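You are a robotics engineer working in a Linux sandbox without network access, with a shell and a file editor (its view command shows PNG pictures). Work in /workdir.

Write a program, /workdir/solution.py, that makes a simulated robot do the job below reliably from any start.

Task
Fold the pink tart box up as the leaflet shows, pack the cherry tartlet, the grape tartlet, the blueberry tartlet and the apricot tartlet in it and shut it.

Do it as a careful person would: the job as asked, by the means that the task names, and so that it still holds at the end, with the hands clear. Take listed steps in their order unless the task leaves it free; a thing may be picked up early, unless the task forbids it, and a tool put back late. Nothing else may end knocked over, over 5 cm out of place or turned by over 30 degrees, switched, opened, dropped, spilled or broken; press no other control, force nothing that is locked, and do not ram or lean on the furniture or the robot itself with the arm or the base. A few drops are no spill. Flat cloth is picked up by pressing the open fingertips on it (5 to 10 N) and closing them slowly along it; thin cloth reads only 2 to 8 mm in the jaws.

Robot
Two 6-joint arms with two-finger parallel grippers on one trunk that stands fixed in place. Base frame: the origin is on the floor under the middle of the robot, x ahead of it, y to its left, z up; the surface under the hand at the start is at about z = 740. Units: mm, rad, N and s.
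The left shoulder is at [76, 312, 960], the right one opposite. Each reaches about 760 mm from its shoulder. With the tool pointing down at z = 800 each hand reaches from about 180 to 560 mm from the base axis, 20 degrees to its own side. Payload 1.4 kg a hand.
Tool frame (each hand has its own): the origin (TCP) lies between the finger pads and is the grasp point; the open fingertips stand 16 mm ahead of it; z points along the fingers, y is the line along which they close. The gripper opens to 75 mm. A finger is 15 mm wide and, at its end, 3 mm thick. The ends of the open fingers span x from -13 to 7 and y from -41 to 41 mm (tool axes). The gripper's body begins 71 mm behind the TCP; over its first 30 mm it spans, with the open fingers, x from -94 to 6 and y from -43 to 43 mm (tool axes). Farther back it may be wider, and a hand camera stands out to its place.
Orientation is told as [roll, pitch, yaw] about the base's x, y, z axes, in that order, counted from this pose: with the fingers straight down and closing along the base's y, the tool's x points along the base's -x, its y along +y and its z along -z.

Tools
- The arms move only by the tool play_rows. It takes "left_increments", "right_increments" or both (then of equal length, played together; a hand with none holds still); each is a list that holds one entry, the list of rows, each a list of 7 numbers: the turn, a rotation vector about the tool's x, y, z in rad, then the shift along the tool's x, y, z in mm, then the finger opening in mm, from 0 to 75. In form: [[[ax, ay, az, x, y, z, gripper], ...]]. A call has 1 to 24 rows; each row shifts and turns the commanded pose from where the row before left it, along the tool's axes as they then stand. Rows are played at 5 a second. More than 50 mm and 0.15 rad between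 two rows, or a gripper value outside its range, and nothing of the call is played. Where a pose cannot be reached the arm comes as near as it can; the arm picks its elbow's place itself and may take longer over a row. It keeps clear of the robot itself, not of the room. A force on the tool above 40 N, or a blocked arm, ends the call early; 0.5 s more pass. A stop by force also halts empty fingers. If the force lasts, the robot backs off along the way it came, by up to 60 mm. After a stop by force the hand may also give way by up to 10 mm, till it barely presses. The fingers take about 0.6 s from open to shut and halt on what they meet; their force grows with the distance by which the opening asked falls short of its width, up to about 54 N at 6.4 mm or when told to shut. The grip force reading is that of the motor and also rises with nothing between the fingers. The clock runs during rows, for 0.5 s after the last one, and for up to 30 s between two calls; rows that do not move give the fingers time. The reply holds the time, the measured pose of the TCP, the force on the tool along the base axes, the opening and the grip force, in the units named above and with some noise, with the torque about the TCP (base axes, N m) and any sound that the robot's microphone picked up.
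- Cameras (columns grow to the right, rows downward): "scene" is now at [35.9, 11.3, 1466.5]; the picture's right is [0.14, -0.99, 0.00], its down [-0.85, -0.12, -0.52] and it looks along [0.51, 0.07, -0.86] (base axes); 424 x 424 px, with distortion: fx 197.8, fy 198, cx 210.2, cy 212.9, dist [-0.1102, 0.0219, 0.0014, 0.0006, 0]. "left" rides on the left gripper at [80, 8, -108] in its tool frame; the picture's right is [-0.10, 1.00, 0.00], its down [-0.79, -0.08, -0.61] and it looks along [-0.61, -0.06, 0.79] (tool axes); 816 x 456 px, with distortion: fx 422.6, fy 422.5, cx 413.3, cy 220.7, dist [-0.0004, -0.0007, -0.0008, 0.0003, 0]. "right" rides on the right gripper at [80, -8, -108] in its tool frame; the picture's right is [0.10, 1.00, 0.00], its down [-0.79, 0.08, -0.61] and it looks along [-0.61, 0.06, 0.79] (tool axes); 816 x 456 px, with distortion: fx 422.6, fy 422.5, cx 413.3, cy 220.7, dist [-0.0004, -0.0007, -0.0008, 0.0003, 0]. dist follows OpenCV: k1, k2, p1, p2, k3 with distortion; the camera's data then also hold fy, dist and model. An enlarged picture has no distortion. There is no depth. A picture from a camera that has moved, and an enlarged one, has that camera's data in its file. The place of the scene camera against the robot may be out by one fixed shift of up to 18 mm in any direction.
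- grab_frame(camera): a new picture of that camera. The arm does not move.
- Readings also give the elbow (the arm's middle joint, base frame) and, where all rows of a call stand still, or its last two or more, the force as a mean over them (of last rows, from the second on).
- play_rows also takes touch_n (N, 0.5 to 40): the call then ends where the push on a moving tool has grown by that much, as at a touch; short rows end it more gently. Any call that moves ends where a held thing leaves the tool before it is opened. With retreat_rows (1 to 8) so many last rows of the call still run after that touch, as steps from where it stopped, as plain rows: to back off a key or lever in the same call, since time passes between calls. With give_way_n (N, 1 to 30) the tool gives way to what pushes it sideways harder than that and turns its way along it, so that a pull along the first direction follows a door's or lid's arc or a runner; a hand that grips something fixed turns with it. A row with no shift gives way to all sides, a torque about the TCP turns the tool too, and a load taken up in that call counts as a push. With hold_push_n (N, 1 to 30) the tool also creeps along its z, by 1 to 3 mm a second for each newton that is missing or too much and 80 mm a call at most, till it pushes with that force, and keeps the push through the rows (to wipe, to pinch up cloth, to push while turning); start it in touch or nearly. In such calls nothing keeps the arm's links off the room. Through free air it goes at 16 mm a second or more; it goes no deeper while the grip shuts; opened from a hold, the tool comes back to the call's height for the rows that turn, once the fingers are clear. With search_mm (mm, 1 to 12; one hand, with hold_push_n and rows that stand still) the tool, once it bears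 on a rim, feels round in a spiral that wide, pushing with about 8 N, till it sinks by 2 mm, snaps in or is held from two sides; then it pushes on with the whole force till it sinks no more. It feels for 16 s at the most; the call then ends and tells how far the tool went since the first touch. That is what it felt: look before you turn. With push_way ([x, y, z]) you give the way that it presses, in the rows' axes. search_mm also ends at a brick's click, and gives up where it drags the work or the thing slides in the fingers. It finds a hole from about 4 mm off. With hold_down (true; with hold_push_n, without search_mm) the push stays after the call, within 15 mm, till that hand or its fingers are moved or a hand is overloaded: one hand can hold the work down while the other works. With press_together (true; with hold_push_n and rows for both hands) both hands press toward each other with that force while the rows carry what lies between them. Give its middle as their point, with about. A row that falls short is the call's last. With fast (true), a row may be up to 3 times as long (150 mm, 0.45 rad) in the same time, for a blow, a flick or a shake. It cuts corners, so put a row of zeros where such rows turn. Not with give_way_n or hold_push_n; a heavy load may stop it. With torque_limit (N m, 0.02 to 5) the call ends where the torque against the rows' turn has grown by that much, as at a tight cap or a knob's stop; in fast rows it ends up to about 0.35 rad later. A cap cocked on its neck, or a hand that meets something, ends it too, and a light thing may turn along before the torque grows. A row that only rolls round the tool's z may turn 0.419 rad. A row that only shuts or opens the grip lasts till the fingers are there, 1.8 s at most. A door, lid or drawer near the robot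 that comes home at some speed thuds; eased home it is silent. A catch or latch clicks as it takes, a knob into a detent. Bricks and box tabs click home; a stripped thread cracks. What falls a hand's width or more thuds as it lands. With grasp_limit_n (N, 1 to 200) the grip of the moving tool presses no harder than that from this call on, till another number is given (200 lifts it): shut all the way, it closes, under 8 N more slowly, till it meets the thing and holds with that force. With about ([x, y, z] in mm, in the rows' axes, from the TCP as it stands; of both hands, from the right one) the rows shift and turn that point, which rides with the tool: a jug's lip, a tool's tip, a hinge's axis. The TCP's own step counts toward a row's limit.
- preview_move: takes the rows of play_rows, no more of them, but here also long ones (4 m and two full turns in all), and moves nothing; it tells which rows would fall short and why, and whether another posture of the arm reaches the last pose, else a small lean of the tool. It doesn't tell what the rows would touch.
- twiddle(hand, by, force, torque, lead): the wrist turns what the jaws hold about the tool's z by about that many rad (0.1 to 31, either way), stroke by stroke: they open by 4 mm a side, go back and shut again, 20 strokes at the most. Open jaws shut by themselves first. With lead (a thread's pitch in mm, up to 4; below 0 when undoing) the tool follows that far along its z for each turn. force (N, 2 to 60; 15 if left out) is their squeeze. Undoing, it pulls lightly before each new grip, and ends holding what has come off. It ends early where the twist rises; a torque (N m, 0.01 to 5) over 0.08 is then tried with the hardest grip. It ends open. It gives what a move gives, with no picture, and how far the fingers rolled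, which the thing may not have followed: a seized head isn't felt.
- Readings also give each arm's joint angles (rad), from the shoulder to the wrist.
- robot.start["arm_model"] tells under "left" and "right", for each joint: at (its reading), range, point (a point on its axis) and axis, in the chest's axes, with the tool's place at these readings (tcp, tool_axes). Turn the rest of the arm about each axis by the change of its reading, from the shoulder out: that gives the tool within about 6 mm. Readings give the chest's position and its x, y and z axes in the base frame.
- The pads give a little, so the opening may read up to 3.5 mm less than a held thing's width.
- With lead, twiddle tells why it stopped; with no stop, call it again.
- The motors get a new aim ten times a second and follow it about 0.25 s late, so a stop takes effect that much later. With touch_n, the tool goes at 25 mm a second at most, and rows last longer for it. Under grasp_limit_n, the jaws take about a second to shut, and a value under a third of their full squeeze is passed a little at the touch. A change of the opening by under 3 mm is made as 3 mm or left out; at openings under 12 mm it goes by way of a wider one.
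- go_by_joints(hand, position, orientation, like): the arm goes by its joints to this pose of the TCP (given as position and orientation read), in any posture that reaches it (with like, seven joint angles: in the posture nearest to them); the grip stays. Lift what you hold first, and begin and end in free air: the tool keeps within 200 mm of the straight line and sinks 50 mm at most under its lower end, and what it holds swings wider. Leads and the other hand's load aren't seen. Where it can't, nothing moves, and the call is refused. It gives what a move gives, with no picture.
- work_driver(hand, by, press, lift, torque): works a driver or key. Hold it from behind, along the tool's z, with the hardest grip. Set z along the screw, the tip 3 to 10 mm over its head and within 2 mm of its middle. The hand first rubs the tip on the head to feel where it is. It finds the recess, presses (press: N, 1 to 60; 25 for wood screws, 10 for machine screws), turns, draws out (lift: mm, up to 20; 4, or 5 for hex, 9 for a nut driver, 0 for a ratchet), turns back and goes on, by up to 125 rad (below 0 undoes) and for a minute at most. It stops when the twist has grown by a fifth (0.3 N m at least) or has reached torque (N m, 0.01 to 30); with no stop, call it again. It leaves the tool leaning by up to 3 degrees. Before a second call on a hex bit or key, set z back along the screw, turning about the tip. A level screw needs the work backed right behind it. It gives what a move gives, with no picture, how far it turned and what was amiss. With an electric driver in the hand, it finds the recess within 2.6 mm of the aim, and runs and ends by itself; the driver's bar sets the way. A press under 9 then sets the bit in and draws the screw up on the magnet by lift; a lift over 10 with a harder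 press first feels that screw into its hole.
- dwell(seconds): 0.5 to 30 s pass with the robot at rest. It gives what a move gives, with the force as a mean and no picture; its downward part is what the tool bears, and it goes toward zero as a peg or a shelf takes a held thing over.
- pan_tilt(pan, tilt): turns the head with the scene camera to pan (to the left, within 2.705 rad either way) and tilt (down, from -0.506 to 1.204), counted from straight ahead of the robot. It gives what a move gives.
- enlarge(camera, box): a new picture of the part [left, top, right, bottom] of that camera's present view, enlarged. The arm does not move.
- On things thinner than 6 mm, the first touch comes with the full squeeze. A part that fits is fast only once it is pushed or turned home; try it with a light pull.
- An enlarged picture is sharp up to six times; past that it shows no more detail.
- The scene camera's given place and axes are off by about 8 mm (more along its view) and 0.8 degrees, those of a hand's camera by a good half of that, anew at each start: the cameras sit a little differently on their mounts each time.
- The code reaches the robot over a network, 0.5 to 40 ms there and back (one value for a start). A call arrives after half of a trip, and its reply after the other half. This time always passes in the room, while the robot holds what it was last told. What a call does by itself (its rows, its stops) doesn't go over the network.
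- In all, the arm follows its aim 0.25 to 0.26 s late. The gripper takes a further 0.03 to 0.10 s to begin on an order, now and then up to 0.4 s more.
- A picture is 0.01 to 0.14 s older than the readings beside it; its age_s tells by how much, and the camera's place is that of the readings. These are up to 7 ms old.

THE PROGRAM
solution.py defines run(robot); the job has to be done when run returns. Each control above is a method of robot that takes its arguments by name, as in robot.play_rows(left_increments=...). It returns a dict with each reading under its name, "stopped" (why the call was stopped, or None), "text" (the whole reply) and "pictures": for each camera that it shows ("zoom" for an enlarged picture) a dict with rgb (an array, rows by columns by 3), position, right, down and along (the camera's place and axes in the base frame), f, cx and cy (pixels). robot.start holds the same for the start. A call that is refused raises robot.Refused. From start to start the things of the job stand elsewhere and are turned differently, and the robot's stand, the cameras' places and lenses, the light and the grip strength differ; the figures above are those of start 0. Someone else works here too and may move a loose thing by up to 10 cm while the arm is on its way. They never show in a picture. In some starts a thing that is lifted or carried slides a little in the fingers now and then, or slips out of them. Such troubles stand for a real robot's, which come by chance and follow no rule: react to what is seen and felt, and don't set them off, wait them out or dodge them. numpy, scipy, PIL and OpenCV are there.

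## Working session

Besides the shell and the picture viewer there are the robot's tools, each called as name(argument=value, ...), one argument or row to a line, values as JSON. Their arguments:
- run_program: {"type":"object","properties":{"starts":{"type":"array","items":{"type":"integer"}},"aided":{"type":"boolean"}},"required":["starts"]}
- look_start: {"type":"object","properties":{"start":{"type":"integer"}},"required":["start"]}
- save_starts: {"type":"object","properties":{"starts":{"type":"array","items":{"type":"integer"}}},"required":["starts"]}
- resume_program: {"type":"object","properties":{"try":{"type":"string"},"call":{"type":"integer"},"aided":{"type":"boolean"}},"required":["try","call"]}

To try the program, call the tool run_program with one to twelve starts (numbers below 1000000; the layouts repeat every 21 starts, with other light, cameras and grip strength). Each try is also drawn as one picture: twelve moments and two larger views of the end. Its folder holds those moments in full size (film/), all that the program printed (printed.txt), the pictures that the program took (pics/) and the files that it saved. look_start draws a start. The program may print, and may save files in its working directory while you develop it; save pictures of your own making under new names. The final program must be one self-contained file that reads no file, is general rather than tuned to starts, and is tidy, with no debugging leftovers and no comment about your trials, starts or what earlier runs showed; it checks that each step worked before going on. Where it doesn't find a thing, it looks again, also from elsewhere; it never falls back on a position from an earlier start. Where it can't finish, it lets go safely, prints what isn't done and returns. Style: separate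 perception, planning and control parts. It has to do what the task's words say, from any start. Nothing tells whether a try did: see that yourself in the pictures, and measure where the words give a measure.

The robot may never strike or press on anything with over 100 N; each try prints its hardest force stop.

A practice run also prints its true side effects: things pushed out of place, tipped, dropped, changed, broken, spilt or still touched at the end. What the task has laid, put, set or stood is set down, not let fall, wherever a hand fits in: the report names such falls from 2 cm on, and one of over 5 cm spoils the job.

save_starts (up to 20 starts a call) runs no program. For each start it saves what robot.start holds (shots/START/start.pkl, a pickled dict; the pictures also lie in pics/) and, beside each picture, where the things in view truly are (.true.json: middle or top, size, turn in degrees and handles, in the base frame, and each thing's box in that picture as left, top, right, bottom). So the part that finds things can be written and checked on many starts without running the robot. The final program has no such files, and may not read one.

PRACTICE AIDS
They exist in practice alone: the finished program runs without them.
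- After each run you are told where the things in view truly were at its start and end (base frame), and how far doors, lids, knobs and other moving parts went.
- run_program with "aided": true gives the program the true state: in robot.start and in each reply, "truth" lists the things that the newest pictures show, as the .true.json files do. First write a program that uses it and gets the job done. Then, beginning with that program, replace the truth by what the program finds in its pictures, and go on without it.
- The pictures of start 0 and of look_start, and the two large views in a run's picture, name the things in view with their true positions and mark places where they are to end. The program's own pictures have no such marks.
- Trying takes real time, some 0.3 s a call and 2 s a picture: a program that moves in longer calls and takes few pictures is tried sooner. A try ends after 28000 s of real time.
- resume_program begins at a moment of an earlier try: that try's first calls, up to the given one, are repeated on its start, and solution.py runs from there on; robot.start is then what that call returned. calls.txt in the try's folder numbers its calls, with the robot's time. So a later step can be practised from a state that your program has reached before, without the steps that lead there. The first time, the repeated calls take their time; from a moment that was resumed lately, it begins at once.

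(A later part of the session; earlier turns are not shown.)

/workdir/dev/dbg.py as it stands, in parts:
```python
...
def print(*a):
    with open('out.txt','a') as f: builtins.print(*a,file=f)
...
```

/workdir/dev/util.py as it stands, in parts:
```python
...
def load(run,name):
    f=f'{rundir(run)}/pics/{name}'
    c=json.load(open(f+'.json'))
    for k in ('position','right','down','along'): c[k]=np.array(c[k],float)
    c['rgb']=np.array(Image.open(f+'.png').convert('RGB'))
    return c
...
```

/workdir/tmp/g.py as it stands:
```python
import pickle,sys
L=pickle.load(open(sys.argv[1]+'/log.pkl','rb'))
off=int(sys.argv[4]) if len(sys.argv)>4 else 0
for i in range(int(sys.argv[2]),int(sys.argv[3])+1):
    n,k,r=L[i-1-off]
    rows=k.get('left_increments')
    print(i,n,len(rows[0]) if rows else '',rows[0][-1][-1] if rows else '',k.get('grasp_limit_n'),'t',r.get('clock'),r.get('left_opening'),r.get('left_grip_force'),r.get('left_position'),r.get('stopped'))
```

run_program(
  starts=[30,32,35,43,47,48],
  aided=true,
)

```text
start 30: the program ran to its end; ended at 1131 s after 712 calls; force stops 0; side effects: none; picture: runs/081_start30/film.png
truly, at the start (base frame, mm): pink tart box middle [460.0, -91.0, 742.0], turned 180.0 degrees; cherry tartlet middle [421.0, 183.0, 762.0], turned 53.0 degrees; pink tart box inside top [460.0, -93.0, 743.0], turned 180.0 degrees; grape tartlet middle [473.0, 251.0, 762.0], turned 76.0 degrees; blueberry tartlet middle [342.0, 244.0, 762.0], turned 99.0 degrees; apricot tartlet middle [394.0, 312.0, 762.0], turned 122.0 degrees; pastry board middle [407.0, 248.0, 746.0], turned 53.0 degrees; pink tart box right side middle [354.0, -91.0, 742.0], turned to -0.0 degrees (shut 90.0, open 0.0); pink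 tart box inner wall middle [460.0, 75.0, 741.0], turned to -0.0 degrees (shut 90.0, open 0.0); pink tart box right front ear middle [354.0, 21.0, 741.0], turned to 0.0 degrees (shut 90.0, open 0.0); pink tart box wall top middle [460.0, 48.0, 741.0], turned to -0.0 degrees (shut 90.0, open 0.0); pink tart box right back ear middle [354.0, -202.0, 742.0], turned to -0.0 degrees (shut 90.0, open 0.0); pink tart box front wall middle [460.0, 20.0, 741.0], turned to 0.0 degrees (shut 90.0, open 0.0); pink tart box back wall middle [460.0, -203.0, 742.0], turned to -0.0 degrees (shut 90.0, open 0.0); pink tart box left front ear middle [566.0, 21.0, 741.0], turned to 0.0 degrees (shut 90.0, open 0.0); pink tart box right lid wing middle [364.0, -312.0, 741.0], turned to 0.0 degrees (shut 90.0, open 0.0)
truly, at the end (base frame, mm): pink tart box middle [415.0, -110.0, 741.0], turned -166.0 degrees; cherry tartlet middle [434.0, -80.0, 753.0], turned 12.0 degrees; pink tart box inside top [415.0, -112.0, 743.0], turned -166.0 degrees; grape tartlet middle [356.0, -108.0, 768.0], turned 65.0 degrees; blueberry tartlet middle [362.0, -181.0, 768.0], turned 101.0 degrees; apricot tartlet middle [418.0, -160.0, 753.0], turned 82.0 degrees; pink tart box right lid wing middle [389.0, -317.0, 824.0], turned to 93.9 degrees (shut 90.0, open 0.0); pink tart box lid flap middle [482.0, -376.0, 865.0], turned to 52.4 degrees (shut 90.0, open 0.0); pink tart box lid middle [463.0, -304.0, 806.0], turned to -1.6 degrees (shut 90.0, open 0.0); pastry board middle [407.0, 248.0, 746.0], turned 53.0 degrees; pink tart box right back ear middle [383.0, -206.0, 766.0], turned to 86.0 degrees (shut 90.0, open 0.0); pink tart box back wall middle [441.0, -215.0, 754.0], turned to 30.6 degrees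 (shut 90.0, open 0.0); pink tart box right side middle [335.0, -130.0, 766.0], turned to 89.1 degrees (shut 90.0, open 0.0); pink tart box left lid wing middle [536.0, -280.0, 824.0], turned to 90.7 degrees (shut 90.0, open 0.0); pink tart box left back ear middle [488.0, -178.0, 766.0], turned to 89.2 degrees (shut 90.0, open 0.0)
truly, parts that move: pink tart box right side turns from 90 (shut) to 0 (open) degrees: -0 at the start, -0 to 160.6 on the way, 89.1 at the end; pink tart box inner wall turns from 90 (shut) to 0 (open) degrees: -0 at the start, -0 to 111.2 on the way, 89.4 at the end; pink tart box right front ear turns from 90 (shut) to 0 (open) degrees: 0 at the start, -77.4 to 158 on the way, 89.6 at the end; pink tart box wall top turns from 90 (shut) to 0 (open) degrees: -0 at the start, -0.2 to 98.3 on the way, 89.8 at the end; pink tart box right back ear turns from 90 (shut) to 0 (open) degrees: -0 at the start, -73.4 to 152.3 on the way, 86 at the end; pink tart box front wall turns from 90 (shut) to 0 (open) degrees: 0 at the start, 0 to 91.3 on the way, 89.4 at the end; pink tart box back wall turns from 90 (shut) to 0 (open) degrees: -0 at the start, -0.8 to 33.4 on the way, 30.6 at the end; pink tart box left front ear turns from 90 (shut) to 0 (open) degrees: 0 at the start, -18.4 to 152.4 on the way, 89.6 at the end

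start 32: the program ran to its end; ended at 1315 s after 710 calls; force stops 1, the hardest at 40 N; side effects: blueberry tartlet was let fall 3 cm into its place; picture: runs/081_start32/film.png
truly, at the start (base frame, mm): pink tart box middle [360.0, -191.0, 742.0], turned 180.0 degrees; cherry tartlet middle [347.0, 256.0, 762.0], turned 153.0 degrees; pink tart box inside top [360.0, -193.0, 743.0], turned 180.0 degrees; grape tartlet middle [270.0, 295.0, 762.0], turned 176.0 degrees; blueberry tartlet middle [301.0, 167.0, 762.0], turned -161.0 degrees; apricot tartlet middle [225.0, 206.0, 762.0], turned -138.0 degrees; pink tart box front wall middle [360.0, -80.0, 741.0], turned to 0.0 degrees (shut 90.0, open 0.0); pink tart box right front ear middle [254.0, -79.0, 741.0], turned to 0.0 degrees (shut 90.0, open 0.0); pink tart box wall top middle [360.0, -52.0, 741.0], turned to -0.0 degrees (shut 90.0, open 0.0); pink tart box right side middle [254.0, -191.0, 742.0], turned to -0.0 degrees (shut 90.0, open 0.0); pink tart box inner wall middle [360.0, -25.0, 741.0], turned to -0.0 degrees (shut 90.0, open 0.0); pink tart box left front ear middle [466.0, -79.0, 741.0], turned to 0.0 degrees (shut 90.0, open 0.0); pink tart box left side middle [466.0, -191.0, 742.0], turned to -0.0 degrees (shut 90.0, open 0.0); pastry board middle [286.0, 231.0, 746.0], turned 153.0 degrees; pink tart box back wall middle [360.0, -303.0, 742.0], turned to -0.0 degrees (shut 90.0, open 0.0); pink tart box right back ear middle [254.0, -302.0, 742.0], turned to -0.0 degrees (shut 90.0, open 0.0)
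truly, at the end (base frame, mm): pink tart box middle [446.0, -245.0, 741.0], turned -154.0 degrees; cherry tartlet middle [451.0, -194.0, 753.0], turned 106.0 degrees; pink tart box inside top [447.0, -247.0, 743.0], turned -154.0 degrees; grape tartlet middle [395.0, -230.0, 753.0], turned -141.0 degrees; blueberry tartlet middle [341.0, -169.0, 750.0], turned -147.0 degrees; apricot tartlet middle [232.0, 203.0, 762.0], turned -138.0 degrees; pink tart box right lid wing middle [459.0, -443.0, 837.0], turned to 90.9 degrees (shut 90.0, open 0.0); pastry board middle [292.0, 228.0, 746.0], turned 153.0 degrees; pink tart box right side middle [373.0, -281.0, 766.0], turned to 90.6 degrees (shut 90.0, open 0.0); pink tart box right back ear middle [436.0, -345.0, 766.0], turned to 86.6 degrees (shut 90.0, open 0.0); pink tart box lid middle [531.0, -417.0, 820.0], turned to -0.8 degrees (shut 90.0, open 0.0); pink tart box back wall middle [493.0, -340.0, 756.0], turned to 37.4 degrees (shut 90.0, open 0.0); pink tart box lid flap middle [559.0, -474.0, 888.0], turned to 58.1 degrees (shut 90.0, open 0.0); pink tart box wall top middle [409.0, -170.0, 791.0], turned to 89.2 degrees (shut 90.0, open 0.0); pink tart box inner wall middle [411.0, -174.0, 766.0], turned to 90.0 degrees (shut 90.0, open 0.0); pink tart box front wall middle [408.0, -167.0, 766.0], turned to 89.4 degrees (shut 90.0, open 0.0)
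truly, parts that move: pink tart box front wall turns from 90 (shut) to 0 (open) degrees: 0 at the start, -0.5 to 91 on the way, 89.4 at the end; pink tart box right front ear turns from 90 (shut) to 0 (open) degrees: 0 at the start, -78.9 to 154.9 on the way, 89.6 at the end; pink tart box wall top turns from 90 (shut) to 0 (open) degrees: -0 at the start, -0.2 to 98.3 on the way, 89.2 at the end; pink tart box right side turns from 90 (shut) to 0 (open) degrees: -0 at the start, -0 to 161.3 on the way, 90.6 at the end; pink tart box inner wall turns from 90 (shut) to 0 (open) degrees: -0 at the start, -0 to 110.4 on the way, 90 at the end; pink tart box left front ear turns from 90 (shut) to 0 (open) degrees: 0 at the start, -17.8 to 151.3 on the way, 89.6 at the end; pink tart box left side turns from 90 (shut) to 0 (open) degrees: -0 at the start, -0 to 142.6 on the way, 89.3 at the end; pink tart box back wall turns from 90 (shut) to 0 (open) degrees: -0 at the start, -0.7 to 37.4 on the way, 37.4 at the end

start 35: the program ran to its end; ended at 1154 s after 690 calls; force stops 0; side effects: blueberry tartlet broken; picture: runs/081_start35/film.png
truly, at the start (base frame, mm): pink tart box middle [410.0, -241.0, 742.0], turned 180.0 degrees; cherry tartlet middle [373.0, 181.0, 762.0], turned 164.0 degrees; pink tart box inside top [410.0, -243.0, 743.0], turned 180.0 degrees; grape tartlet middle [290.0, 205.0, 762.0], turned -173.0 degrees; blueberry tartlet middle [345.0, 85.0, 762.0], turned -150.0 degrees; apricot tartlet middle [262.0, 109.0, 762.0], turned -127.0 degrees; pink tart box right front ear middle [304.0, -129.0, 741.0], turned to 0.0 degrees (shut 90.0, open 0.0); pink tart box right side middle [304.0, -241.0, 742.0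], turned to -0.0 degrees (shut 90.0, open 0.0); pastry board middle [317.0, 145.0, 746.0], turned 164.0 degrees; pink tart box front wall middle [410.0, -130.0, 741.0], turned to 0.0 degrees (shut 90.0, open 0.0); pink tart box wall top middle [410.0, -102.0, 741.0], turned to -0.0 degrees (shut 90.0, open 0.0); pink tart box inner wall middle [410.0, -75.0, 741.0], turned to -0.0 degrees (shut 90.0, open 0.0); pink tart box right back ear middle [304.0, -352.0, 742.0], turned to -0.0 degrees (shut 90.0, open 0.0); pink tart box left front ear middle [516.0, -129.0, 741.0], turned to 0.0 degrees (shut 90.0, open 0.0); pink tart box back wall middle [410.0, -353.0, 742.0], turned to -0.0 degrees (shut 90.0, open 0.0); pink tart box left side middle [516.0, -242.0, 742.0], turned to -0.0 degrees (shut 90.0, open 0.0)
truly, at the end (base frame, mm): pink tart box middle [366.0, -14.0, 741.0], turned -177.0 degrees; cherry tartlet middle [399.0, 14.0, 753.0], turned 109.0 degrees; pink tart box inside top [366.0, -15.0, 743.0], turned -177.0 degrees; grape tartlet middle [341.0, 12.0, 753.0], turned 179.0 degrees; blueberry tartlet middle [338.0, -51.0, 753.0], turned 152.0 degrees; apricot tartlet middle [401.0, -52.0, 753.0], turned -91.0 degrees; pink tart box lid flap middle [377.0, -201.0, 937.0], turned to 59.9 degrees (shut 90.0, open 0.0); pink tart box right lid wing middle [300.0, -163.0, 860.0], turned to 96.8 degrees (shut 90.0, open 0.0); pink tart box lid middle [376.0, -174.0, 848.0], turned to 17.0 degrees (shut 90.0, open 0.0); pastry board middle [308.0, 184.0, 746.0], turned 173.0 degrees; pink tart box left lid wing middle [451.0, -154.0, 860.0], turned to 91.0 degrees (shut 90.0, open 0.0); pink tart box right back ear middle [317.0, -102.0, 766.0],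 turned to 86.2 degrees (shut 90.0, open 0.0); pink tart box back wall middle [372.0, -118.0, 759.0], turned to 44.7 degrees (shut 90.0, open 0.0); pink tart box wall top middle [361.0, 70.0, 790.0], turned to 93.7 degrees (shut 90.0, open 0.0); pink tart box front wall middle [361.0, 73.0, 766.0], turned to 89.4 degrees (shut 90.0, open 0.0); pink tart box inner wall middle [362.0, 66.0, 766.0], turned to 85.5 degrees (shut 90.0, open 0.0)
truly, parts that move: pink tart box right front ear turns from 90 (shut) to 0 (open) degrees: 0 at the start, -78.9 to 154.2 on the way, 89.6 at the end; pink tart box right side turns from 90 (shut) to 0 (open) degrees: -0 at the start, -0 to 161.2 on the way, 89.6 at the end; pink tart box front wall turns from 90 (shut) to 0 (open) degrees: 0 at the start, 0 to 91.1 on the way, 89.4 at the end; pink tart box wall top turns from 90 (shut) to 0 (open) degrees: -0 at the start, -0.2 to 98.1 on the way, 93.7 at the end; pink tart box inner wall turns from 90 (shut) to 0 (open) degrees: -0 at the start, -0 to 110.4 on the way, 85.5 at the end; pink tart box right back ear turns from 90 (shut) to 0 (open) degrees: -0 at the start, -78.9 to 149.3 on the way, 86.2 at the end; pink tart box left front ear turns from 90 (shut) to 0 (open) degrees: 0 at the start, -18.4 to 155.1 on the way, 89.6 at the end; pink tart box back wall turns from 90 (shut) to 0 (open) degrees: -0 at the start, -0.8 to 90.5 on the way, 44.7 at the end

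start 43: the program ran to its end; ended at 1268 s after 761 calls; force stops 0; side effects: none; picture: runs/081_start43/film.png
truly, at the start (base frame, mm): pink tart box middle [460.0, -191.0, 742.0], turned 180.0 degrees; cherry tartlet middle [558.0, 253.0, 762.0], turned 159.0 degrees; grape tartlet middle [478.0, 283.0, 762.0], turned -178.0 degrees; blueberry tartlet middle [523.0, 160.0, 762.0], turned -155.0 degrees; apricot tartlet middle [442.0, 190.0, 762.0], turned -132.0 degrees; pink tart box right front ear middle [354.0, -79.0, 741.0], turned to 0.0 degrees (shut 90.0, open 0.0); pink tart box right side middle [354.0, -191.0, 742.0], turned to -0.0 degrees (shut 90.0, open 0.0); pink tart box front wall middle [460.0, -80.0, 741.0], turned to 0.0 degrees (shut 90.0, open 0.0); pink tart box wall top middle [460.0, -52.0, 741.0], turned to -0.0 degrees (shut 90.0, open 0.0); pink tart box inner wall middle [460.0, -25.0, 741.0], turned to -0.0 degrees (shut 90.0, open 0.0); pink tart box right back ear middle [354.0, -302.0, 742.0], turned to -0.0 degrees (shut 90.0, open 0.0); pink tart box left front ear middle [566.0, -79.0, 741.0], turned to 0.0 degrees (shut 90.0, open 0.0); pink tart box back wall middle [460.0, -303.0, 742.0], turned to -0.0 degrees (shut 90.0, open 0.0); pink tart box left side middle [566.0, -192.0, 742.0], turned to -0.0 degrees (shut 90.0, open 0.0); pink tart box left back ear middle [566.0, -302.0, 742.0], turned to -0.0 degrees (shut 90.0, open 0.0); pink tart box right lid wing middle [364.0, -412.0, 741.0], turned to 0.0 degrees (shut 90.0, open 0.0)
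truly, at the end (base frame, mm): pink tart box middle [375.0, -126.0, 741.0], turned -179.0 degrees; pink tart box inside top [375.0, -127.0, 743.0], turned -179.0 degrees; pink tart box right back ear middle [322.0, -210.0, 766.0], turned to 89.4 degrees (shut 90.0, open 0.0); pink tart box back wall middle [376.0, -213.0, 766.0], turned to 87.9 degrees (shut 90.0, open 0.0); pink tart box right lid wing middle [299.0, -131.0, 768.0], turned to 90.3 degrees (shut 90.0, open 0.0); pink tart box right side middle [294.0, -127.0, 766.0], turned to 89.6 degrees (shut 90.0, open 0.0); pink tart box lid middle [375.0, -133.0, 787.0], turned to 94.4 degrees (shut 90.0, open 0.0); pastry board middle [500.0, 222.0, 746.0], turned 159.0 degrees; pink tart box left lid wing middle [452.0, -129.0, 768.0], turned to 90.1 degrees (shut 90.0, open 0.0); pink tart box left side middle [457.0, -125.0, 766.0], turned to 89.6 degrees (shut 90.0, open 0.0); pink tart box right front ear middle [322.0, -43.0, 766.0], turned to 89.6 degrees (shut 90.0, open 0.0); pink tart box wall top middle [374.0, -42.0, 790.0], turned to 92.3 degrees (shut 90.0, open 0.0); pink tart box lid flap middle [374.0, -50.0, 764.0], turned to 85.3 degrees (shut 90.0, open 0.0); pink tart box inner wall middle [374.0, -46.0, 766.0], turned to 86.8 degrees (shut 90.0, open 0.0)
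truly, parts that move: pink tart box right front ear turns from 90 (shut) to 0 (open) degrees: 0 at the start, -77.7 to 151.5 on the way, 89.6 at the end; pink tart box right side turns from 90 (shut) to 0 (open) degrees: -0 at the start, -0 to 160.7 on the way, 89.6 at the end; pink tart box front wall turns from 90 (shut) to 0 (open) degrees: 0 at the start, 0 to 91.2 on the way, 89.4 at the end; pink tart box wall top turns from 90 (shut) to 0 (open) degrees: -0 at the start, -0.2 to 98.1 on the way, 92.3 at the end; pink tart box inner wall turns from 90 (shut) to 0 (open) degrees: -0 at the start, -0 to 110.6 on the way, 86.8 at the end; pink tart box right back ear turns from 90 (shut) to 0 (open) degrees: -0 at the start, -77.6 to 145.5 on the way, 89.4 at the end; pink tart box left front ear turns from 90 (shut) to 0 (open) degrees: 0 at the start, -20.3 to 150.7 on the way, 89.6 at the end; pink tart box back wall turns from 90 (shut) to 0 (open) degrees: -0 at the start, -1 to 90.5 on the way, 87.9 at the end

start 47: the program ran to its end; ended at 1205 s after 730 calls; force stops 0; side effects: blueberry tartlet broken; blueberry tartlet was dropped, not set down; blueberry tartlet was let fall 7 cm into its place; picture: runs/081_start47/film.png
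truly, at the start (base frame, mm): pink tart box middle [460.0, -291.0, 742.0], turned 180.0 degrees; cherry tartlet middle [388.0, 201.0, 762.0], turned -144.0 degrees; pink tart box inside top [460.0, -293.0, 743.0], turned 180.0 degrees; grape tartlet middle [318.0, 150.0, 762.0], turned -121.0 degrees; blueberry tartlet middle [446.0, 119.0, 762.0], turned -98.0 degrees; apricot tartlet middle [376.0, 69.0, 762.0], turned -75.0 degrees; pink tart box right front ear middle [354.0, -179.0, 741.0], turned to 0.0 degrees (shut 90.0, open 0.0); pink tart box right side middle [354.0, -291.0, 742.0], turned to -0.0 degrees (shut 90.0, open 0.0); pink tart box front wall middle [460.0, -180.0, 741.0], turned to 0.0 degrees (shut 90.0, open 0.0); pink tart box wall top middle [460.0, -152.0, 741.0], turned to -0.0 degrees (shut 90.0, open 0.0); pink tart box inner wall middle [460.0, -125.0, 741.0], turned to -0.0 degrees (shut 90.0, open 0.0); pink tart box right back ear middle [354.0, -402.0, 742.0], turned to -0.0 degrees (shut 90.0, open 0.0); pink tart box back wall middle [460.0, -403.0, 742.0], turned to -0.0 degrees (shut 90.0, open 0.0); pink tart box left front ear middle [566.0, -179.0, 741.0], turned to 0.0 degrees (shut 90.0, open 0.0); pink tart box left side middle [566.0, -292.0, 742.0], turned to -0.0 degrees (shut 90.0, open 0.0); pink tart box right lid wing middle [364.0, -512.0, 741.0], turned to 0.0 degrees (shut 90.0, open 0.0)
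truly, at the end (base frame, mm): pink tart box middle [398.0, -188.0, 742.0], turned -169.0 degrees; cherry tartlet middle [413.0, -154.0, 753.0], turned 163.0 degrees; pink tart box inside top [398.0, -190.0, 743.0], turned -169.0 degrees; grape tartlet middle [340.0, -95.0, 765.0], turned -128.0 degrees; blueberry tartlet middle [348.0, -162.0, 753.0], turned 169.0 degrees; apricot tartlet middle [419.0, -172.0, 772.0], turned -99.0 degrees; pink tart box right lid wing middle [360.0, -390.0, 828.0], turned to 94.8 degrees (shut 90.0, open 0.0); pink tart box lid flap middle [449.0, -451.0, 871.0], turned to 58.3 degrees (shut 90.0, open 0.0); pink tart box lid middle [436.0, -383.0, 810.0], turned to -1.5 degrees (shut 90.0, open 0.0); pink tart box right back ear middle [361.0, -282.0, 766.0], turned to 85.7 degrees (shut 90.0, open 0.0); pink tart box right side middle [318.0, -204.0, 766.0], turned to 90.0 degrees (shut 90.0, open 0.0); pink tart box back wall middle [418.0, -294.0, 755.0], turned to 32.4 degrees (shut 90.0, open 0.0); pink tart box left lid wing middle [510.0, -361.0, 828.0], turned to 90.5 degrees (shut 90.0, open 0.0); pink tart box left back ear middle [467.0, -261.0, 766.0], turned to 87.1 degrees (shut 90.0, open 0.0); pastry board middle [382.0, 135.0, 746.0], turned -144.0 degrees; pink tart box wall top middle [382.0, -106.0, 790.0], turned to 95.1 degrees (shut 90.0, open 0.0)
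truly, parts that move: pink tart box right front ear turns from 90 (shut) to 0 (open) degrees: 0 at the start, -78.7 to 158.8 on the way, 89.6 at the end; pink tart box right side turns from 90 (shut) to 0 (open) degrees: -0 at the start, -0 to 161 on the way, 90 at the end; pink tart box front wall turns from 90 (shut) to 0 (open) degrees: 0 at the start, 0 to 90.6 on the way, 89.5 at the end; pink tart box wall top turns from 90 (shut) to 0 (open) degrees: -0 at the start, -0.2 to 98.2 on the way, 95.1 at the end; pink tart box inner wall turns from 90 (shut) to 0 (open) degrees: -0 at the start, -0 to 110.8 on the way, 84.8 at the end; pink tart box right back ear turns from 90 (shut) to 0 (open) degrees: -0 at the start, -77.7 to 151.2 on the way, 85.7 at the end; pink tart box back wall turns from 90 (shut) to 0 (open) degrees: -0 at the start, -1.1 to 33.7 on the way, 32.4 at the end; pink tart box left front ear turns from 90 (shut) to 0 (open) degrees: 0 at the start, -17.8 to 158.2 on the way, 89.6 at the end

start 48: the program ran to its end; ended at 1129 s after 680 calls; force stops 0; side effects: apricot tartlet broken; picture: runs/081_start48/film.png
truly, at the start (base frame, mm): pink tart box middle [410.0, -92.0, 742.0], turned -180.0 degrees; cherry tartlet middle [359.0, 411.0, 762.0], turned -124.0 degrees; pink tart box inside top [410.0, -94.0, 743.0], turned -180.0 degrees; grape tartlet middle [311.0, 340.0, 762.0], turned -101.0 degrees; blueberry tartlet middle [442.0, 356.0, 762.0], turned -78.0 degrees; apricot tartlet middle [394.0, 284.0, 762.0], turned -55.0 degrees; pink tart box right front ear middle [304.0, 20.0, 741.0], turned to 0.0 degrees (shut 90.0, open 0.0); pink tart box right side middle [304.0, -92.0, 742.0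], turned to -0.0 degrees (shut 90.0, open 0.0); pink tart box front wall middle [410.0, 19.0, 741.0], turned to 0.0 degrees (shut 90.0, open 0.0); pink tart box wall top middle [410.0, 47.0, 741.0], turned to -0.0 degrees (shut 90.0, open 0.0); pink tart box inner wall middle [409.0, 74.0, 741.0], turned to -0.0 degrees (shut 90.0, open 0.0); pastry board middle [377.0, 348.0, 746.0], turned -124.0 degrees; pink tart box right back ear middle [304.0, -203.0, 742.0], turned to -0.0 degrees (shut 90.0, open 0.0); pink tart box left front ear middle [516.0, 20.0, 741.0], turned to 0.0 degrees (shut 90.0, open 0.0); pink tart box back wall middle [410.0, -204.0, 742.0], turned to -0.0 degrees (shut 90.0, open 0.0); pink tart box left side middle [516.0, -92.0, 742.0], turned to -0.0 degrees (shut 90.0, open 0.0)
truly, at the end (base frame, mm): pink tart box middle [371.0, -248.0, 741.0], turned 147.0 degrees; cherry tartlet middle [410.0, -253.0, 753.0], turned 102.0 degrees; pink tart box inside top [370.0, -249.0, 743.0], turned 147.0 degrees; grape tartlet middle [358.0, -208.0, 753.0], turned 180.0 degrees; blueberry tartlet middle [327.0, -258.0, 753.0], turned 150.0 degrees; apricot tartlet middle [475.0, -137.0, 750.0], turned 75.0 degrees; pink tart box lid flap middle [225.0, -471.0, 874.0], turned to 57.4 degrees (shut 90.0, open 0.0); pink tart box right lid wing middle [203.0, -365.0, 829.0], turned to 92.7 degrees (shut 90.0, open 0.0); pink tart box lid middle [263.0, -413.0, 811.0], turned to -1.3 degrees (shut 90.0, open 0.0); pink tart box left lid wing middle [331.0, -449.0, 829.0], turned to 90.6 degrees (shut 90.0, open 0.0); pink tart box back wall middle [312.0, -338.0, 755.0], turned to 33.1 degrees (shut 90.0, open 0.0); pink tart box right back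 ear middle [280.0, -289.0, 765.0], turned to 87.7 degrees (shut 90.0, open 0.0); pink tart box left back ear middle [370.0, -348.0, 766.0], turned to 87.4 degrees (shut 90.0, open 0.0); pastry board middle [391.0, 344.0, 746.0], turned -123.0 degrees; pink tart box right side middle [303.0, -204.0, 766.0], turned to 91.5 degrees (shut 90.0, open 0.0); pink tart box left side middle [439.0, -292.0, 766.0], turned to 89.3 degrees (shut 90.0, open 0.0)
truly, parts that move: pink tart box right front ear turns from 90 (shut) to 0 (open) degrees: 0 at the start, -76.2 to 149.1 on the way, 89.6 at the end; pink tart box right side turns from 90 (shut) to 0 (open) degrees: -0 at the start, -0 to 160.3 on the way, 91.5 at the end; pink tart box front wall turns from 90 (shut) to 0 (open) degrees: 0 at the start, 0 to 91 on the way, 89.4 at the end; pink tart box wall top turns from 90 (shut) to 0 (open) degrees: -0 at the start, -0.2 to 98.3 on the way, 90.2 at the end; pink tart box inner wall turns from 90 (shut) to 0 (open) degrees: -0 at the start, -0 to 110.3 on the way, 89 at the end; pink tart box right back ear turns from 90 (shut) to 0 (open) degrees: -0 at the start, -72.7 to 154.2 on the way, 87.7 at the end; pink tart box left front ear turns from 90 (shut) to 0 (open) degrees: 0 at the start, -18.9 to 151.9 on the way, 89.6 at the end; pink tart box back wall turns from 90 (shut) to 0 (open) degrees: -0 at the start, -0.7 to 34.8 on the way, 33.1 at the end
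```

```bash
cd /workdir; for s in 30 47; do echo "#### $s"; awk '/== CP.*raise the back/{f=1} f' runs/081_start$s/out.txt | grep -v "tarts#\|take_tartlet l\|look#.* 0.9" | cut -c1-170 | head -60; done
```

```text
#### 30
== CP 480 t=800 raise the back wall | (395,-183,1)y-4 NS=90 FS=90 NBE=86 FBE=90 back=33 flap=52 NW=94 FW=91 
#482 grip_side r[-58 11 15][-108 11 15] e[-1 1 -1] F[-1 -1 8] g50/0 | back=32 
#484 move_box r[-97 66 16] e[5 2 0] F[-3 -2 6] g2/28 | (385,-124,4)y-1t2 NS=92 NBE=88 
#487 leave_side r[-101 66 15] e[1 2 -0] F[2 -0 -1] g2/28 | (381,-123,4)y0t2 
#489 leave_side r[-81 67 88][-122 64 87] e[1 0 2] F[0 1 -2] g40/0 | (381,-123,1)y0 
  grasp cherry [ 8.44  0.24 -0.33 -1.44]
  held 44.3 5.4 [421.0, 183.0, 762.0] inbox[ 40. 306.  22.] tilt0
#502 set_down_tartlet l[16 292 41][30 334 41] e[-4 2 -12] F[1 0 -2] g44/5 | 
#503 set_down_tartlet l[5 26 65][49 31 64] e[-2 -3 -9] F[-6 6 -1] g44/5 | 
  over [412.0, -101.0, 805.0] inbox[31. 22. 65.] tilt1
#505 set_down_tartlet l[2 31 18][46 37 17] e[-4 2 -14] F[1 0 0] g44/5 | 
#509 set_down_tartlet l[8 27 10][52 33 10] e[2 -2 1] F[-2 2 7] g44/5 | 
  down [413.0, -100.0, 753.0] inbox[32. 23. 13.] tilt0
#513 set_down_tartlet l[-15 44 55][60 54 54] e[-4 3 -18] F[5 -6 -0] g75/0 | 
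  set [406.0, -98.0, 753.0] inbox[25. 25. 13.] tilt0
  grasp grape [ 8.38  0.   -0.12 -0.34]
  held 43.9 5.5 [473.0, 251.0, 762.0] inbox[ 89.19 268.2   22.  ] tilt0
#525 set_down_tartlet l[67 358 33][72 402 33] e[-11 3 -22] F[2 -1 -3] g44/5 | 
#526 set_down_tartlet l[-56 12 58][-41 54 57] e[-8 3 -16] F[-4 6 2] g44/5 | (413,-76,1)y19 back=31 
  look#527 l 0.03 5c err(-29,-46,-19) 
  over [345.0, -91.0, 800.0] inbox[-69.18   7.96  60.  ] tilt1
#528 set_down_tartlet l[-63 8 48][-48 49 45] e[-15 -2 14] F[0 1 12] g44/5 | (412,-76,15)y19t9 
#532 set_down_tartlet l[-56 9 43][-41 50 42] e[-8 -1 32] F[-4 8 18] g44/4 | (413,-76,1)y19 
  down [346.0, -100.0, 797.0] inbox[-72.43  -1.5   57.  ] tilt53
#536 set_down_tartlet l[-62 -9 107][-41 44 100] e[0 0 0] F[-3 3 1] g58/0 | (414,-75,1)y19 
Moving the grape tartlet: a move was cut short (row 3 (row 3: joint 4 at its end (1 is at the shoulder); short by 28.0 mm and 0.0 rad)).
#537 get_clear l[-68 -21 114][-40 47 102] e[0 0 0] F[-2 0 -1] g75/0 | 
#539 travel l[-151 517 199][-151 592 200] e[1 1 5] F[2 2 1] g75/0 | lid=-2 
Packing the grape tartlet: it was not found.
  grasp blueberry [ 8.27  0.32 -0.2  -0.55]
  held 44.3 5.3 [341.0, 246.0, 762.0] inbox[ 35.48 327.28  22.  ] tilt0
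#564 set_down_tartlet l[-48 348 51][-40 392 51] e[4 2 -1] F[1 -1 -3] g44/5 | 
#565 set_down_tartlet l[-40 -53 73][-16 -16 73] e[3 -0 0] F[-4 7 -1] g44/6 | (415,-84,1)y21 
  look#566 l 0.05 7c err(-31,-38,-21) 
  over [360.0, -158.0, 813.0] inbox[-77.87 -49.37  73.  ] tilt1
#567 set_down_tartlet l[-35 -57 51][-11 -19 51] e[8 -4 19] F[-0 1 6] g44/4 | 
#571 set_down_tartlet l[-42 -53 15][-19 -17 15] e[1 -1 6] F[-2 2 2] g43/0 | (411,-89,1)y20 
  down [369.0, -165.0, 769.0] inbox[-66.45 -55.9   29.  ] tilt86
#575 set_down_tartlet l[-67 -56 71][-28 8 71] e[0 0 -2] F[4 -6 -0] g75/0 | (412,-88,1)y21 
  look#576 l 0.07 13c err(-28,-34,-21) 
  set [369.0, -164.0, 769.0] inbox[-67.38 -55.54  29.  ] tilt85
Packing the blueberry tartlet: it was not found.
  grasp apricot [ 7.78  0.48  0.05 -0.61]
  held 44.3 6.0 [394.0, 313.0, 762.0] inbox[126.9  380.82  22.  ] tilt0
#603 set_down_tartlet l[16 416 50][14 460 50] e[5 1 -3] F[1 1 -3] g44/6 | 
#605 set_down_tartlet l[19 -58 74][45 -22 73] e[-3 -3 1] F[-5 7 0] g44/6 | (419,-107,1)y15 
  look#606 l 0.02 1c err(-35,-15,-15) 
  over [416.0, -161.0, 814.0] inbox[-16.87 -51.38  74.  ] tilt0
#607 set_down_tartlet l[16 -55 30][42 -19 29] e[-7 0 -3] F[-2 1 1] g44/6 | 
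#611 set_down_tartlet l[23 -55 14][48 -19 13] e[-0 0 5] F[-0 2 3] g44/5 | 
  down [421.0, -162.0, 753.0] inbox[-12.3  -53.64  13.  ] tilt0
#615 set_down_tartlet l[-13 -45 63][30 16 63] e[-3 6 -9] F[5 -6 -2] g75/0 | (415,-110,1)y14 NS=89 NBE=86 
  look#616 l 0.16 30c err(-31,-12,-14) 
  set [418.0, -160.0, 753.0] inbox[ -9.19 -49.24  13.  ] tilt0
  look#619 h 0.88 367c err(1,-2,0) 
Packing the grape tartlet: it was not found.
Packing the blueberry tartlet: it was not found.
Packing the grape tartlet: it was not found.
Packing the blueberry tartlet: it was not found.
  look#681 h 0.88 368c err(1,-3,0) 
#### 47
== CP 564 t=939 raise the back wall | (406,-191,1)y1 NS=90 NFE=90 NBE=86 FBE=87 back=34 flap=58 NW=95 FW=90 
#566 grip_side r[-61 10 14][-111 10 14] e[-5 -0 -2] F[1 -1 1] g50/0 | 
#569 move_box r[-113 77 16] e[-2 -1 0] F[2 -0 -3] g2/30 | (375,-127,3)y0t1 
#570 leave_side r[-113 78 15] e[-1 -0 -0] F[3 0 -3] g2/30 | (376,-127,3)y0 
#572 leave_side r[-87 79 89][-127 80 88] e[5 1 3] F[0 0 -2] g40/0 | (376,-127,1)y0 
  grasp cherry [ 8.44  0.24 -0.3  -1.44]
  grasp cherry [ 8.44  0.24 -0.22 -1.44]
  held 43.9 4.9 [374.0, 174.0, 763.0] inbox[ -2. 301.  23.] tilt1
#594 set_down_tartlet l[-22 281 44][-13 324 44] e[-4 1 -9] F[-1 -1 -3] g44/4 | 
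#595 set_down_tartlet l[-1 26 65][43 31 63] e[-8 -3 -9] F[-6 8 -1] g44/4 | 
  over [402.0, -100.0, 803.0] inbox[26. 27. 63.] tilt1
#597 set_down_tartlet l[1 25 34][45 31 32] e[-6 -3 1] F[0 0 2] g44/4 | 
#601 set_down_tartlet l[3 32 11][46 38 10] e[-4 3 1] F[-3 5 7] g44/4 | 
  down [403.0, -95.0, 753.0] inbox[27. 32. 13.] tilt0
#605 set_down_tartlet l[-16 43 60][58 53 58] e[-6 2 -14] F[6 -7 -1] g75/0 | 
  look#606 l 0.88 74 err(5,1,-0) 
  set [398.0, -94.0, 753.0] inbox[22. 33. 13.] tilt0
  grasp grape [ 8.25  0.   -0.51 -0.05]
  held 43.7 5.3 [318.0, 151.0, 762.0] inbox[-53.26 271.97  22.  ] tilt0
#617 set_down_tartlet l[-89 270 39][-68 308 39] e[-10 6 -16] F[-1 -1 -3] g44/5 | 
#618 set_down_tartlet l[-50 13 55][-47 57 56] e[-8 7 -18] F[-5 7 0] g44/5 | (398,-192,1)y11 
  look#619 l 0.38 55c err(-17,66,-11) 
  over [335.0, -92.0, 793.0] inbox[-42.76 110.18  53.  ] tilt2
#620 set_down_tartlet l[-51 12 52][-49 56 52] e[-9 6 19] F[2 2 15] g43/4 | front=90 
#624 set_down_tartlet l[-49 13 54][-47 56 54] e[0 0 0] F[1 -0 5] g44/4 | NFE=91 
Carrying the grape tartlet: a move was cut short (stopped in row 1 (left hand): the arm was blocked (hand on something outside); the commanded pose is now the measured on
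#625 set_down_tartlet l[-51 13 76][-49 57 76] e[-1 1 -12] F[-5 6 -1] g44/5 | NFE=90 front=89 
#626 set_down_tartlet l[-44 9 65][-42 52 65] e[-2 2 -9] F[-6 7 -1] g44/4 | 
  look#627 l 0.40 64c err(-17,66,-11) 
  over [340.0, -96.0, 803.0] inbox[-38.62 105.3   63.  ] tilt1
#628 set_down_tartlet l[-45 8 53][-43 52 53] e[-3 2 20] F[1 2 13] g43/3 | front=90 
#632 set_down_tartlet l[-45 8 52][-43 51 51] e[-3 1 41] F[3 2 20] g43/2 | NFE=91 FFE=91 rim=92 inner=87 
  down [340.0, -99.0, 796.0] inbox[-39.19 102.36  56.  ] tilt16
#636 set_down_tartlet l[-43 -1 99][-40 57 97] e[0 0 0] F[-2 0 -0] g58/0 | (398,-193,1)y12 NFE=90 FFE=90 front=89 rim=93 inner=86 
Moving the grape tartlet: a move was cut short (row 2 (row 2: joint 4 at its end (1 is at the shoulder); short by 33.0 mm and 0.017 rad)).
#637 get_clear l[-48 -6 104][-44 69 101] e[0 0 0] F[3 -6 -1] g75/0 | 
  grasp blueberry [ 1.53  0.4  -0.44 -2.06]
  held 44.1 1.3 [446.0, 119.0, 762.0] inbox[111.82 295.2   22.  ] tilt0
#654 set_down_tartlet l[59 226 56][78 266 56] e[2 -2 4] F[0 0 -4] g44/1 | 
#655 set_down_tartlet l[-6 -54 81][-45 -33 80] e[5 -9 8] F[1 -3 -1] g44/1 | 
Moving the blueberry tartlet: it slipped out of the fingers.
#656 get_clear l[-11 -34 153][-69 -6 152] e[3 -2 4] F[0 -1 -2] g64/0 | 
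  grasp apricot [ 0.06  0.48 -0.63 -1.07]
  held 43.1 6.9 [376.0, 69.0, 762.0] inbox[ 32.95 260.85  22.  ] tilt0
#667 set_down_tartlet l[-11 176 59][15 211 59] e[5 -3 6] F[-0 0 -4] g43/7 | 
#668 set_down_tartlet l[21 -50 87][58 -29 87] e[4 -2 14] F[-4 6 0] g43/6 | 
  look#669 l 0.22 23c err(-17,67,-12) 
  over [416.0, -167.0, 828.0] inbox[23.01 21.69 88.  ] tilt1
#670 set_down_tartlet l[20 -50 43][58 -29 43] e[4 -2 12] F[0 -0 2] g43/6 | 
#674 set_down_tartlet l[24 -56 30][61 -35 30] e[7 -8 21] F[-1 2 3] g43/7 | 
  down [421.0, -178.0, 769.0] inbox[25.62  9.89 29.  ] tilt4
#678 set_down_tartlet l[-8 -29 72][57 8 73] e[3 2 -1] F[6 -7 -0] g75/0 | 
  look#679 l 0.22 22c err(-17,67,-12) 
  set [420.0, -178.0, 772.0] inbox[24.64 10.1  32.  ] tilt0
== CP 682 t=1116 pack the tartlets | (398,-193,1)y12 NS=90 NFE=90 NBE=86 FBE=87 rim=93 back=33 lid=-1 flap=58 NW=95 FW=90 
#685 clamp_box l[-61 38 42][-87 38 41] e[7 -2 7] F[-2 4 2] g26/0 | 
#691 clamp_box l[-78 45 30] e[3 5 -4] F[3 -3 3] g2/25 | (401,-192,1)y12 
Trying to shut the lid: the right arm cannot reach [ 464. -491.  853.].
#692 get_clear l[-60 39 120][-82 38 120] e[8 -7 10] F[-1 -0 -2] g22/0 | (401,-190,1)y11 
#698 clamp_box l[-68 42 32][-94 42 32] e[1 2 -2] F[-2 6 2] g26/0 | 
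```

```bash
cd /workdir; python3 tmp/g.py runs/081_start30 494 506; python3 tmp/g.py runs/081_start30 517 526; python3 - <<'E'
import pickle
L=pickle.load(open('/workdir/runs/081_start30/log.pkl','rb'))
for i in (500,501,502,524): print(i,{k:v for k,v in L[i-1][2].items() if not k.startswith(('right','truth','chest','head'))})
E
sed -n 495,503p runs/081_start30/calls.txt | cut -c1-300
```

```text
494 play_rows 12 75.0 None t 833.3 74.9 0.0 [401.8, 180.6, 836.4] None
495 grab_frame   None t None None None None None
496 play_rows 4 72.0 None t 834.7 72.0 0.0 [417.4, 182.5, 799.4] None
497 grab_frame   None t None None None None None
498 play_rows 3 72.0 None t 835.8 72.0 0.1 [417.5, 184.4, 772.4] None
499 play_rows 1 72.0 None t 836.5 72.0 0.0 [416.6, 182.8, 772.7] None
500 play_rows 1 72.0 None t 837.5 72.0 0.1 [417.0, 183.0, 775.2] None
501 play_rows 9 44.6 200 t 840.1 44.3 5.4 [416.1, 183.0, 774.9] stopped in row 9 (left hand): the held thing left the tool; the commanded pose is now the measured one
502 play_rows 4 44.6 None t 841.5 44.3 5.0 [412.2, 184.4, 797.3] None
503 play_rows 16 44.6 None t 845.2 44.3 4.9 [407.2, -101.3, 821.9] None
504 grab_frame   None t None None None None None
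505 play_rows 4 44.6 None t 846.6 44.3 5.0 [401.4, -97.7, 777.0] None
506 play_rows 1 44.6 None t 847.5 44.3 5.6 [408.4, -100.8, 790.8] None
517 play_rows 3 72.0 None t 863.5 72.0 0.1 [465.3, 257.3, 789.4] None
518 play_rows 1 72.0 None t 864.2 72.0 0.1 [465.1, 254.9, 790.8] None
519 play_rows 1 72.0 None t 865.0 72.0 0.0 [467.1, 253.4, 795.5] None
520 grab_frame   None t None None None None None
521 play_rows 3 72.0 None t 866.1 72.0 0.2 [465.8, 251.0, 767.1] None
522 play_rows 1 72.0 None t 866.9 72.0 0.1 [467.0, 249.8, 770.3] None
523 play_rows 1 72.0 None t 867.6 72.0 0.0 [467.4, 249.3, 771.5] None
524 play_rows 9 44.6 200 t 870.1 43.9 5.5 [467.5, 249.8, 771.2] stopped in row 8 (left hand): the held thing left the tool; the commanded pose is now the measured one
525 play_rows 4 44.6 None t 871.5 43.9 4.9 [458.9, 252.6, 787.7] None
526 play_rows 20 44.6 None t 876.0 43.9 5.4 [334.1, -94.8, 815.1] None
500 {'stopped': None, 'clock': 837.5, 'left_position': [417.0, 183.0, 775.2], 'left_orientation': [-0.043, -0.255, -0.323], 'left_contact_force': [-0.3, -0.9, -1.2], 'left_wrist_torque': [0.01, -0.01, 0.07], 'left_opening': 72.0, 'left_grip_force': 0.1, 'left_joint angles': [0.298, 0.579, 0.0, 1.929, 0.379, 1.522, -0.024], 'left_elbow': [216.9, 252.2, 1180.9], "left joints allow a turn about the tool's z of": [2.094, -2.094]}
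501 {'stopped': 'stopped in row 9 (left hand): the held thing left the tool; the commanded pose is now the measured one', 'clock': 840.1, 'left_position': [416.1, 183.0, 774.9], 'left_orientation': [-0.042, -0.251, -0.326], 'left_contact_force': [-0.1, 0.0, -0.4], 'left_mean force': [0.66, -0.8, -1.68], 'left_wrist_torque': [0.0, 0.01, -0.02], 'left_opening': 44.3, 'left_grip_force': 5.4, 'left_joint angles': [0.298, 0.581, 0.0, 1.929, 0.382, 1.522, -0.026], 'left_elbow': [217.0, 250.9, 1181.1], "left joints allow a turn about the tool's z of": [2.094, -2.094], 'stopped in row 9 (left hand)': 'the held thing left the tool; the commanded pose is now the measured one'}
502 {'stopped': None, 'clock': 841.5, 'left_position': [412.2, 184.4, 797.3], 'left_orientation': [-0.044, -0.236, -0.326], 'left_contact_force': [0.7, 0.3, -2.3], 'left_wrist_torque': [0.0, -0.03, 0.04], 'left_opening': 44.3, 'left_grip_force': 5.0, 'left_joint angles': [0.298, 0.527, 0.0, 1.908, 0.473, 1.522, -0.028], 'left_elbow': [206.0, 254.9, 1187.9], "left joints allow a turn about the tool's z of": [2.094, -2.094]}
524 {'stopped': 'stopped in row 8 (left hand): the held thing left the tool; the commanded pose is now the measured one', 'clock': 870.1, 'left_position': [467.5, 249.8, 771.2], 'left_orientation': [-0.035, -0.007, -0.111], 'left_contact_force': [0.6, -0.1, 0.2], 'left_mean force': [2.82, 0.46, -1.46], 'left_wrist_torque': [0.0, -0.02, 0.02], 'left_opening': 43.9, 'left_grip_force': 5.5, 'left_joint angles': [0.108, 0.902, 0.0, 1.37, 0.864, 1.536, -0.003], 'left_elbow': [286.0, 275.0, 1124.0], "left joints allow a turn about the tool's z of": [2.094, -2.094], 'stopped in row 8 (left hand)': 'the held thing left the tool; the commanded pose is now the measured one'}
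495 833.3 s grab_frame
496 834.7 s play_rows
497 834.7 s grab_frame
498 835.8 s play_rows
499 836.5 s play_rows
500 837.5 s play_rows
501 840.1 s play_rows
502 841.5 s play_rows
503 845.2 s play_rows
```

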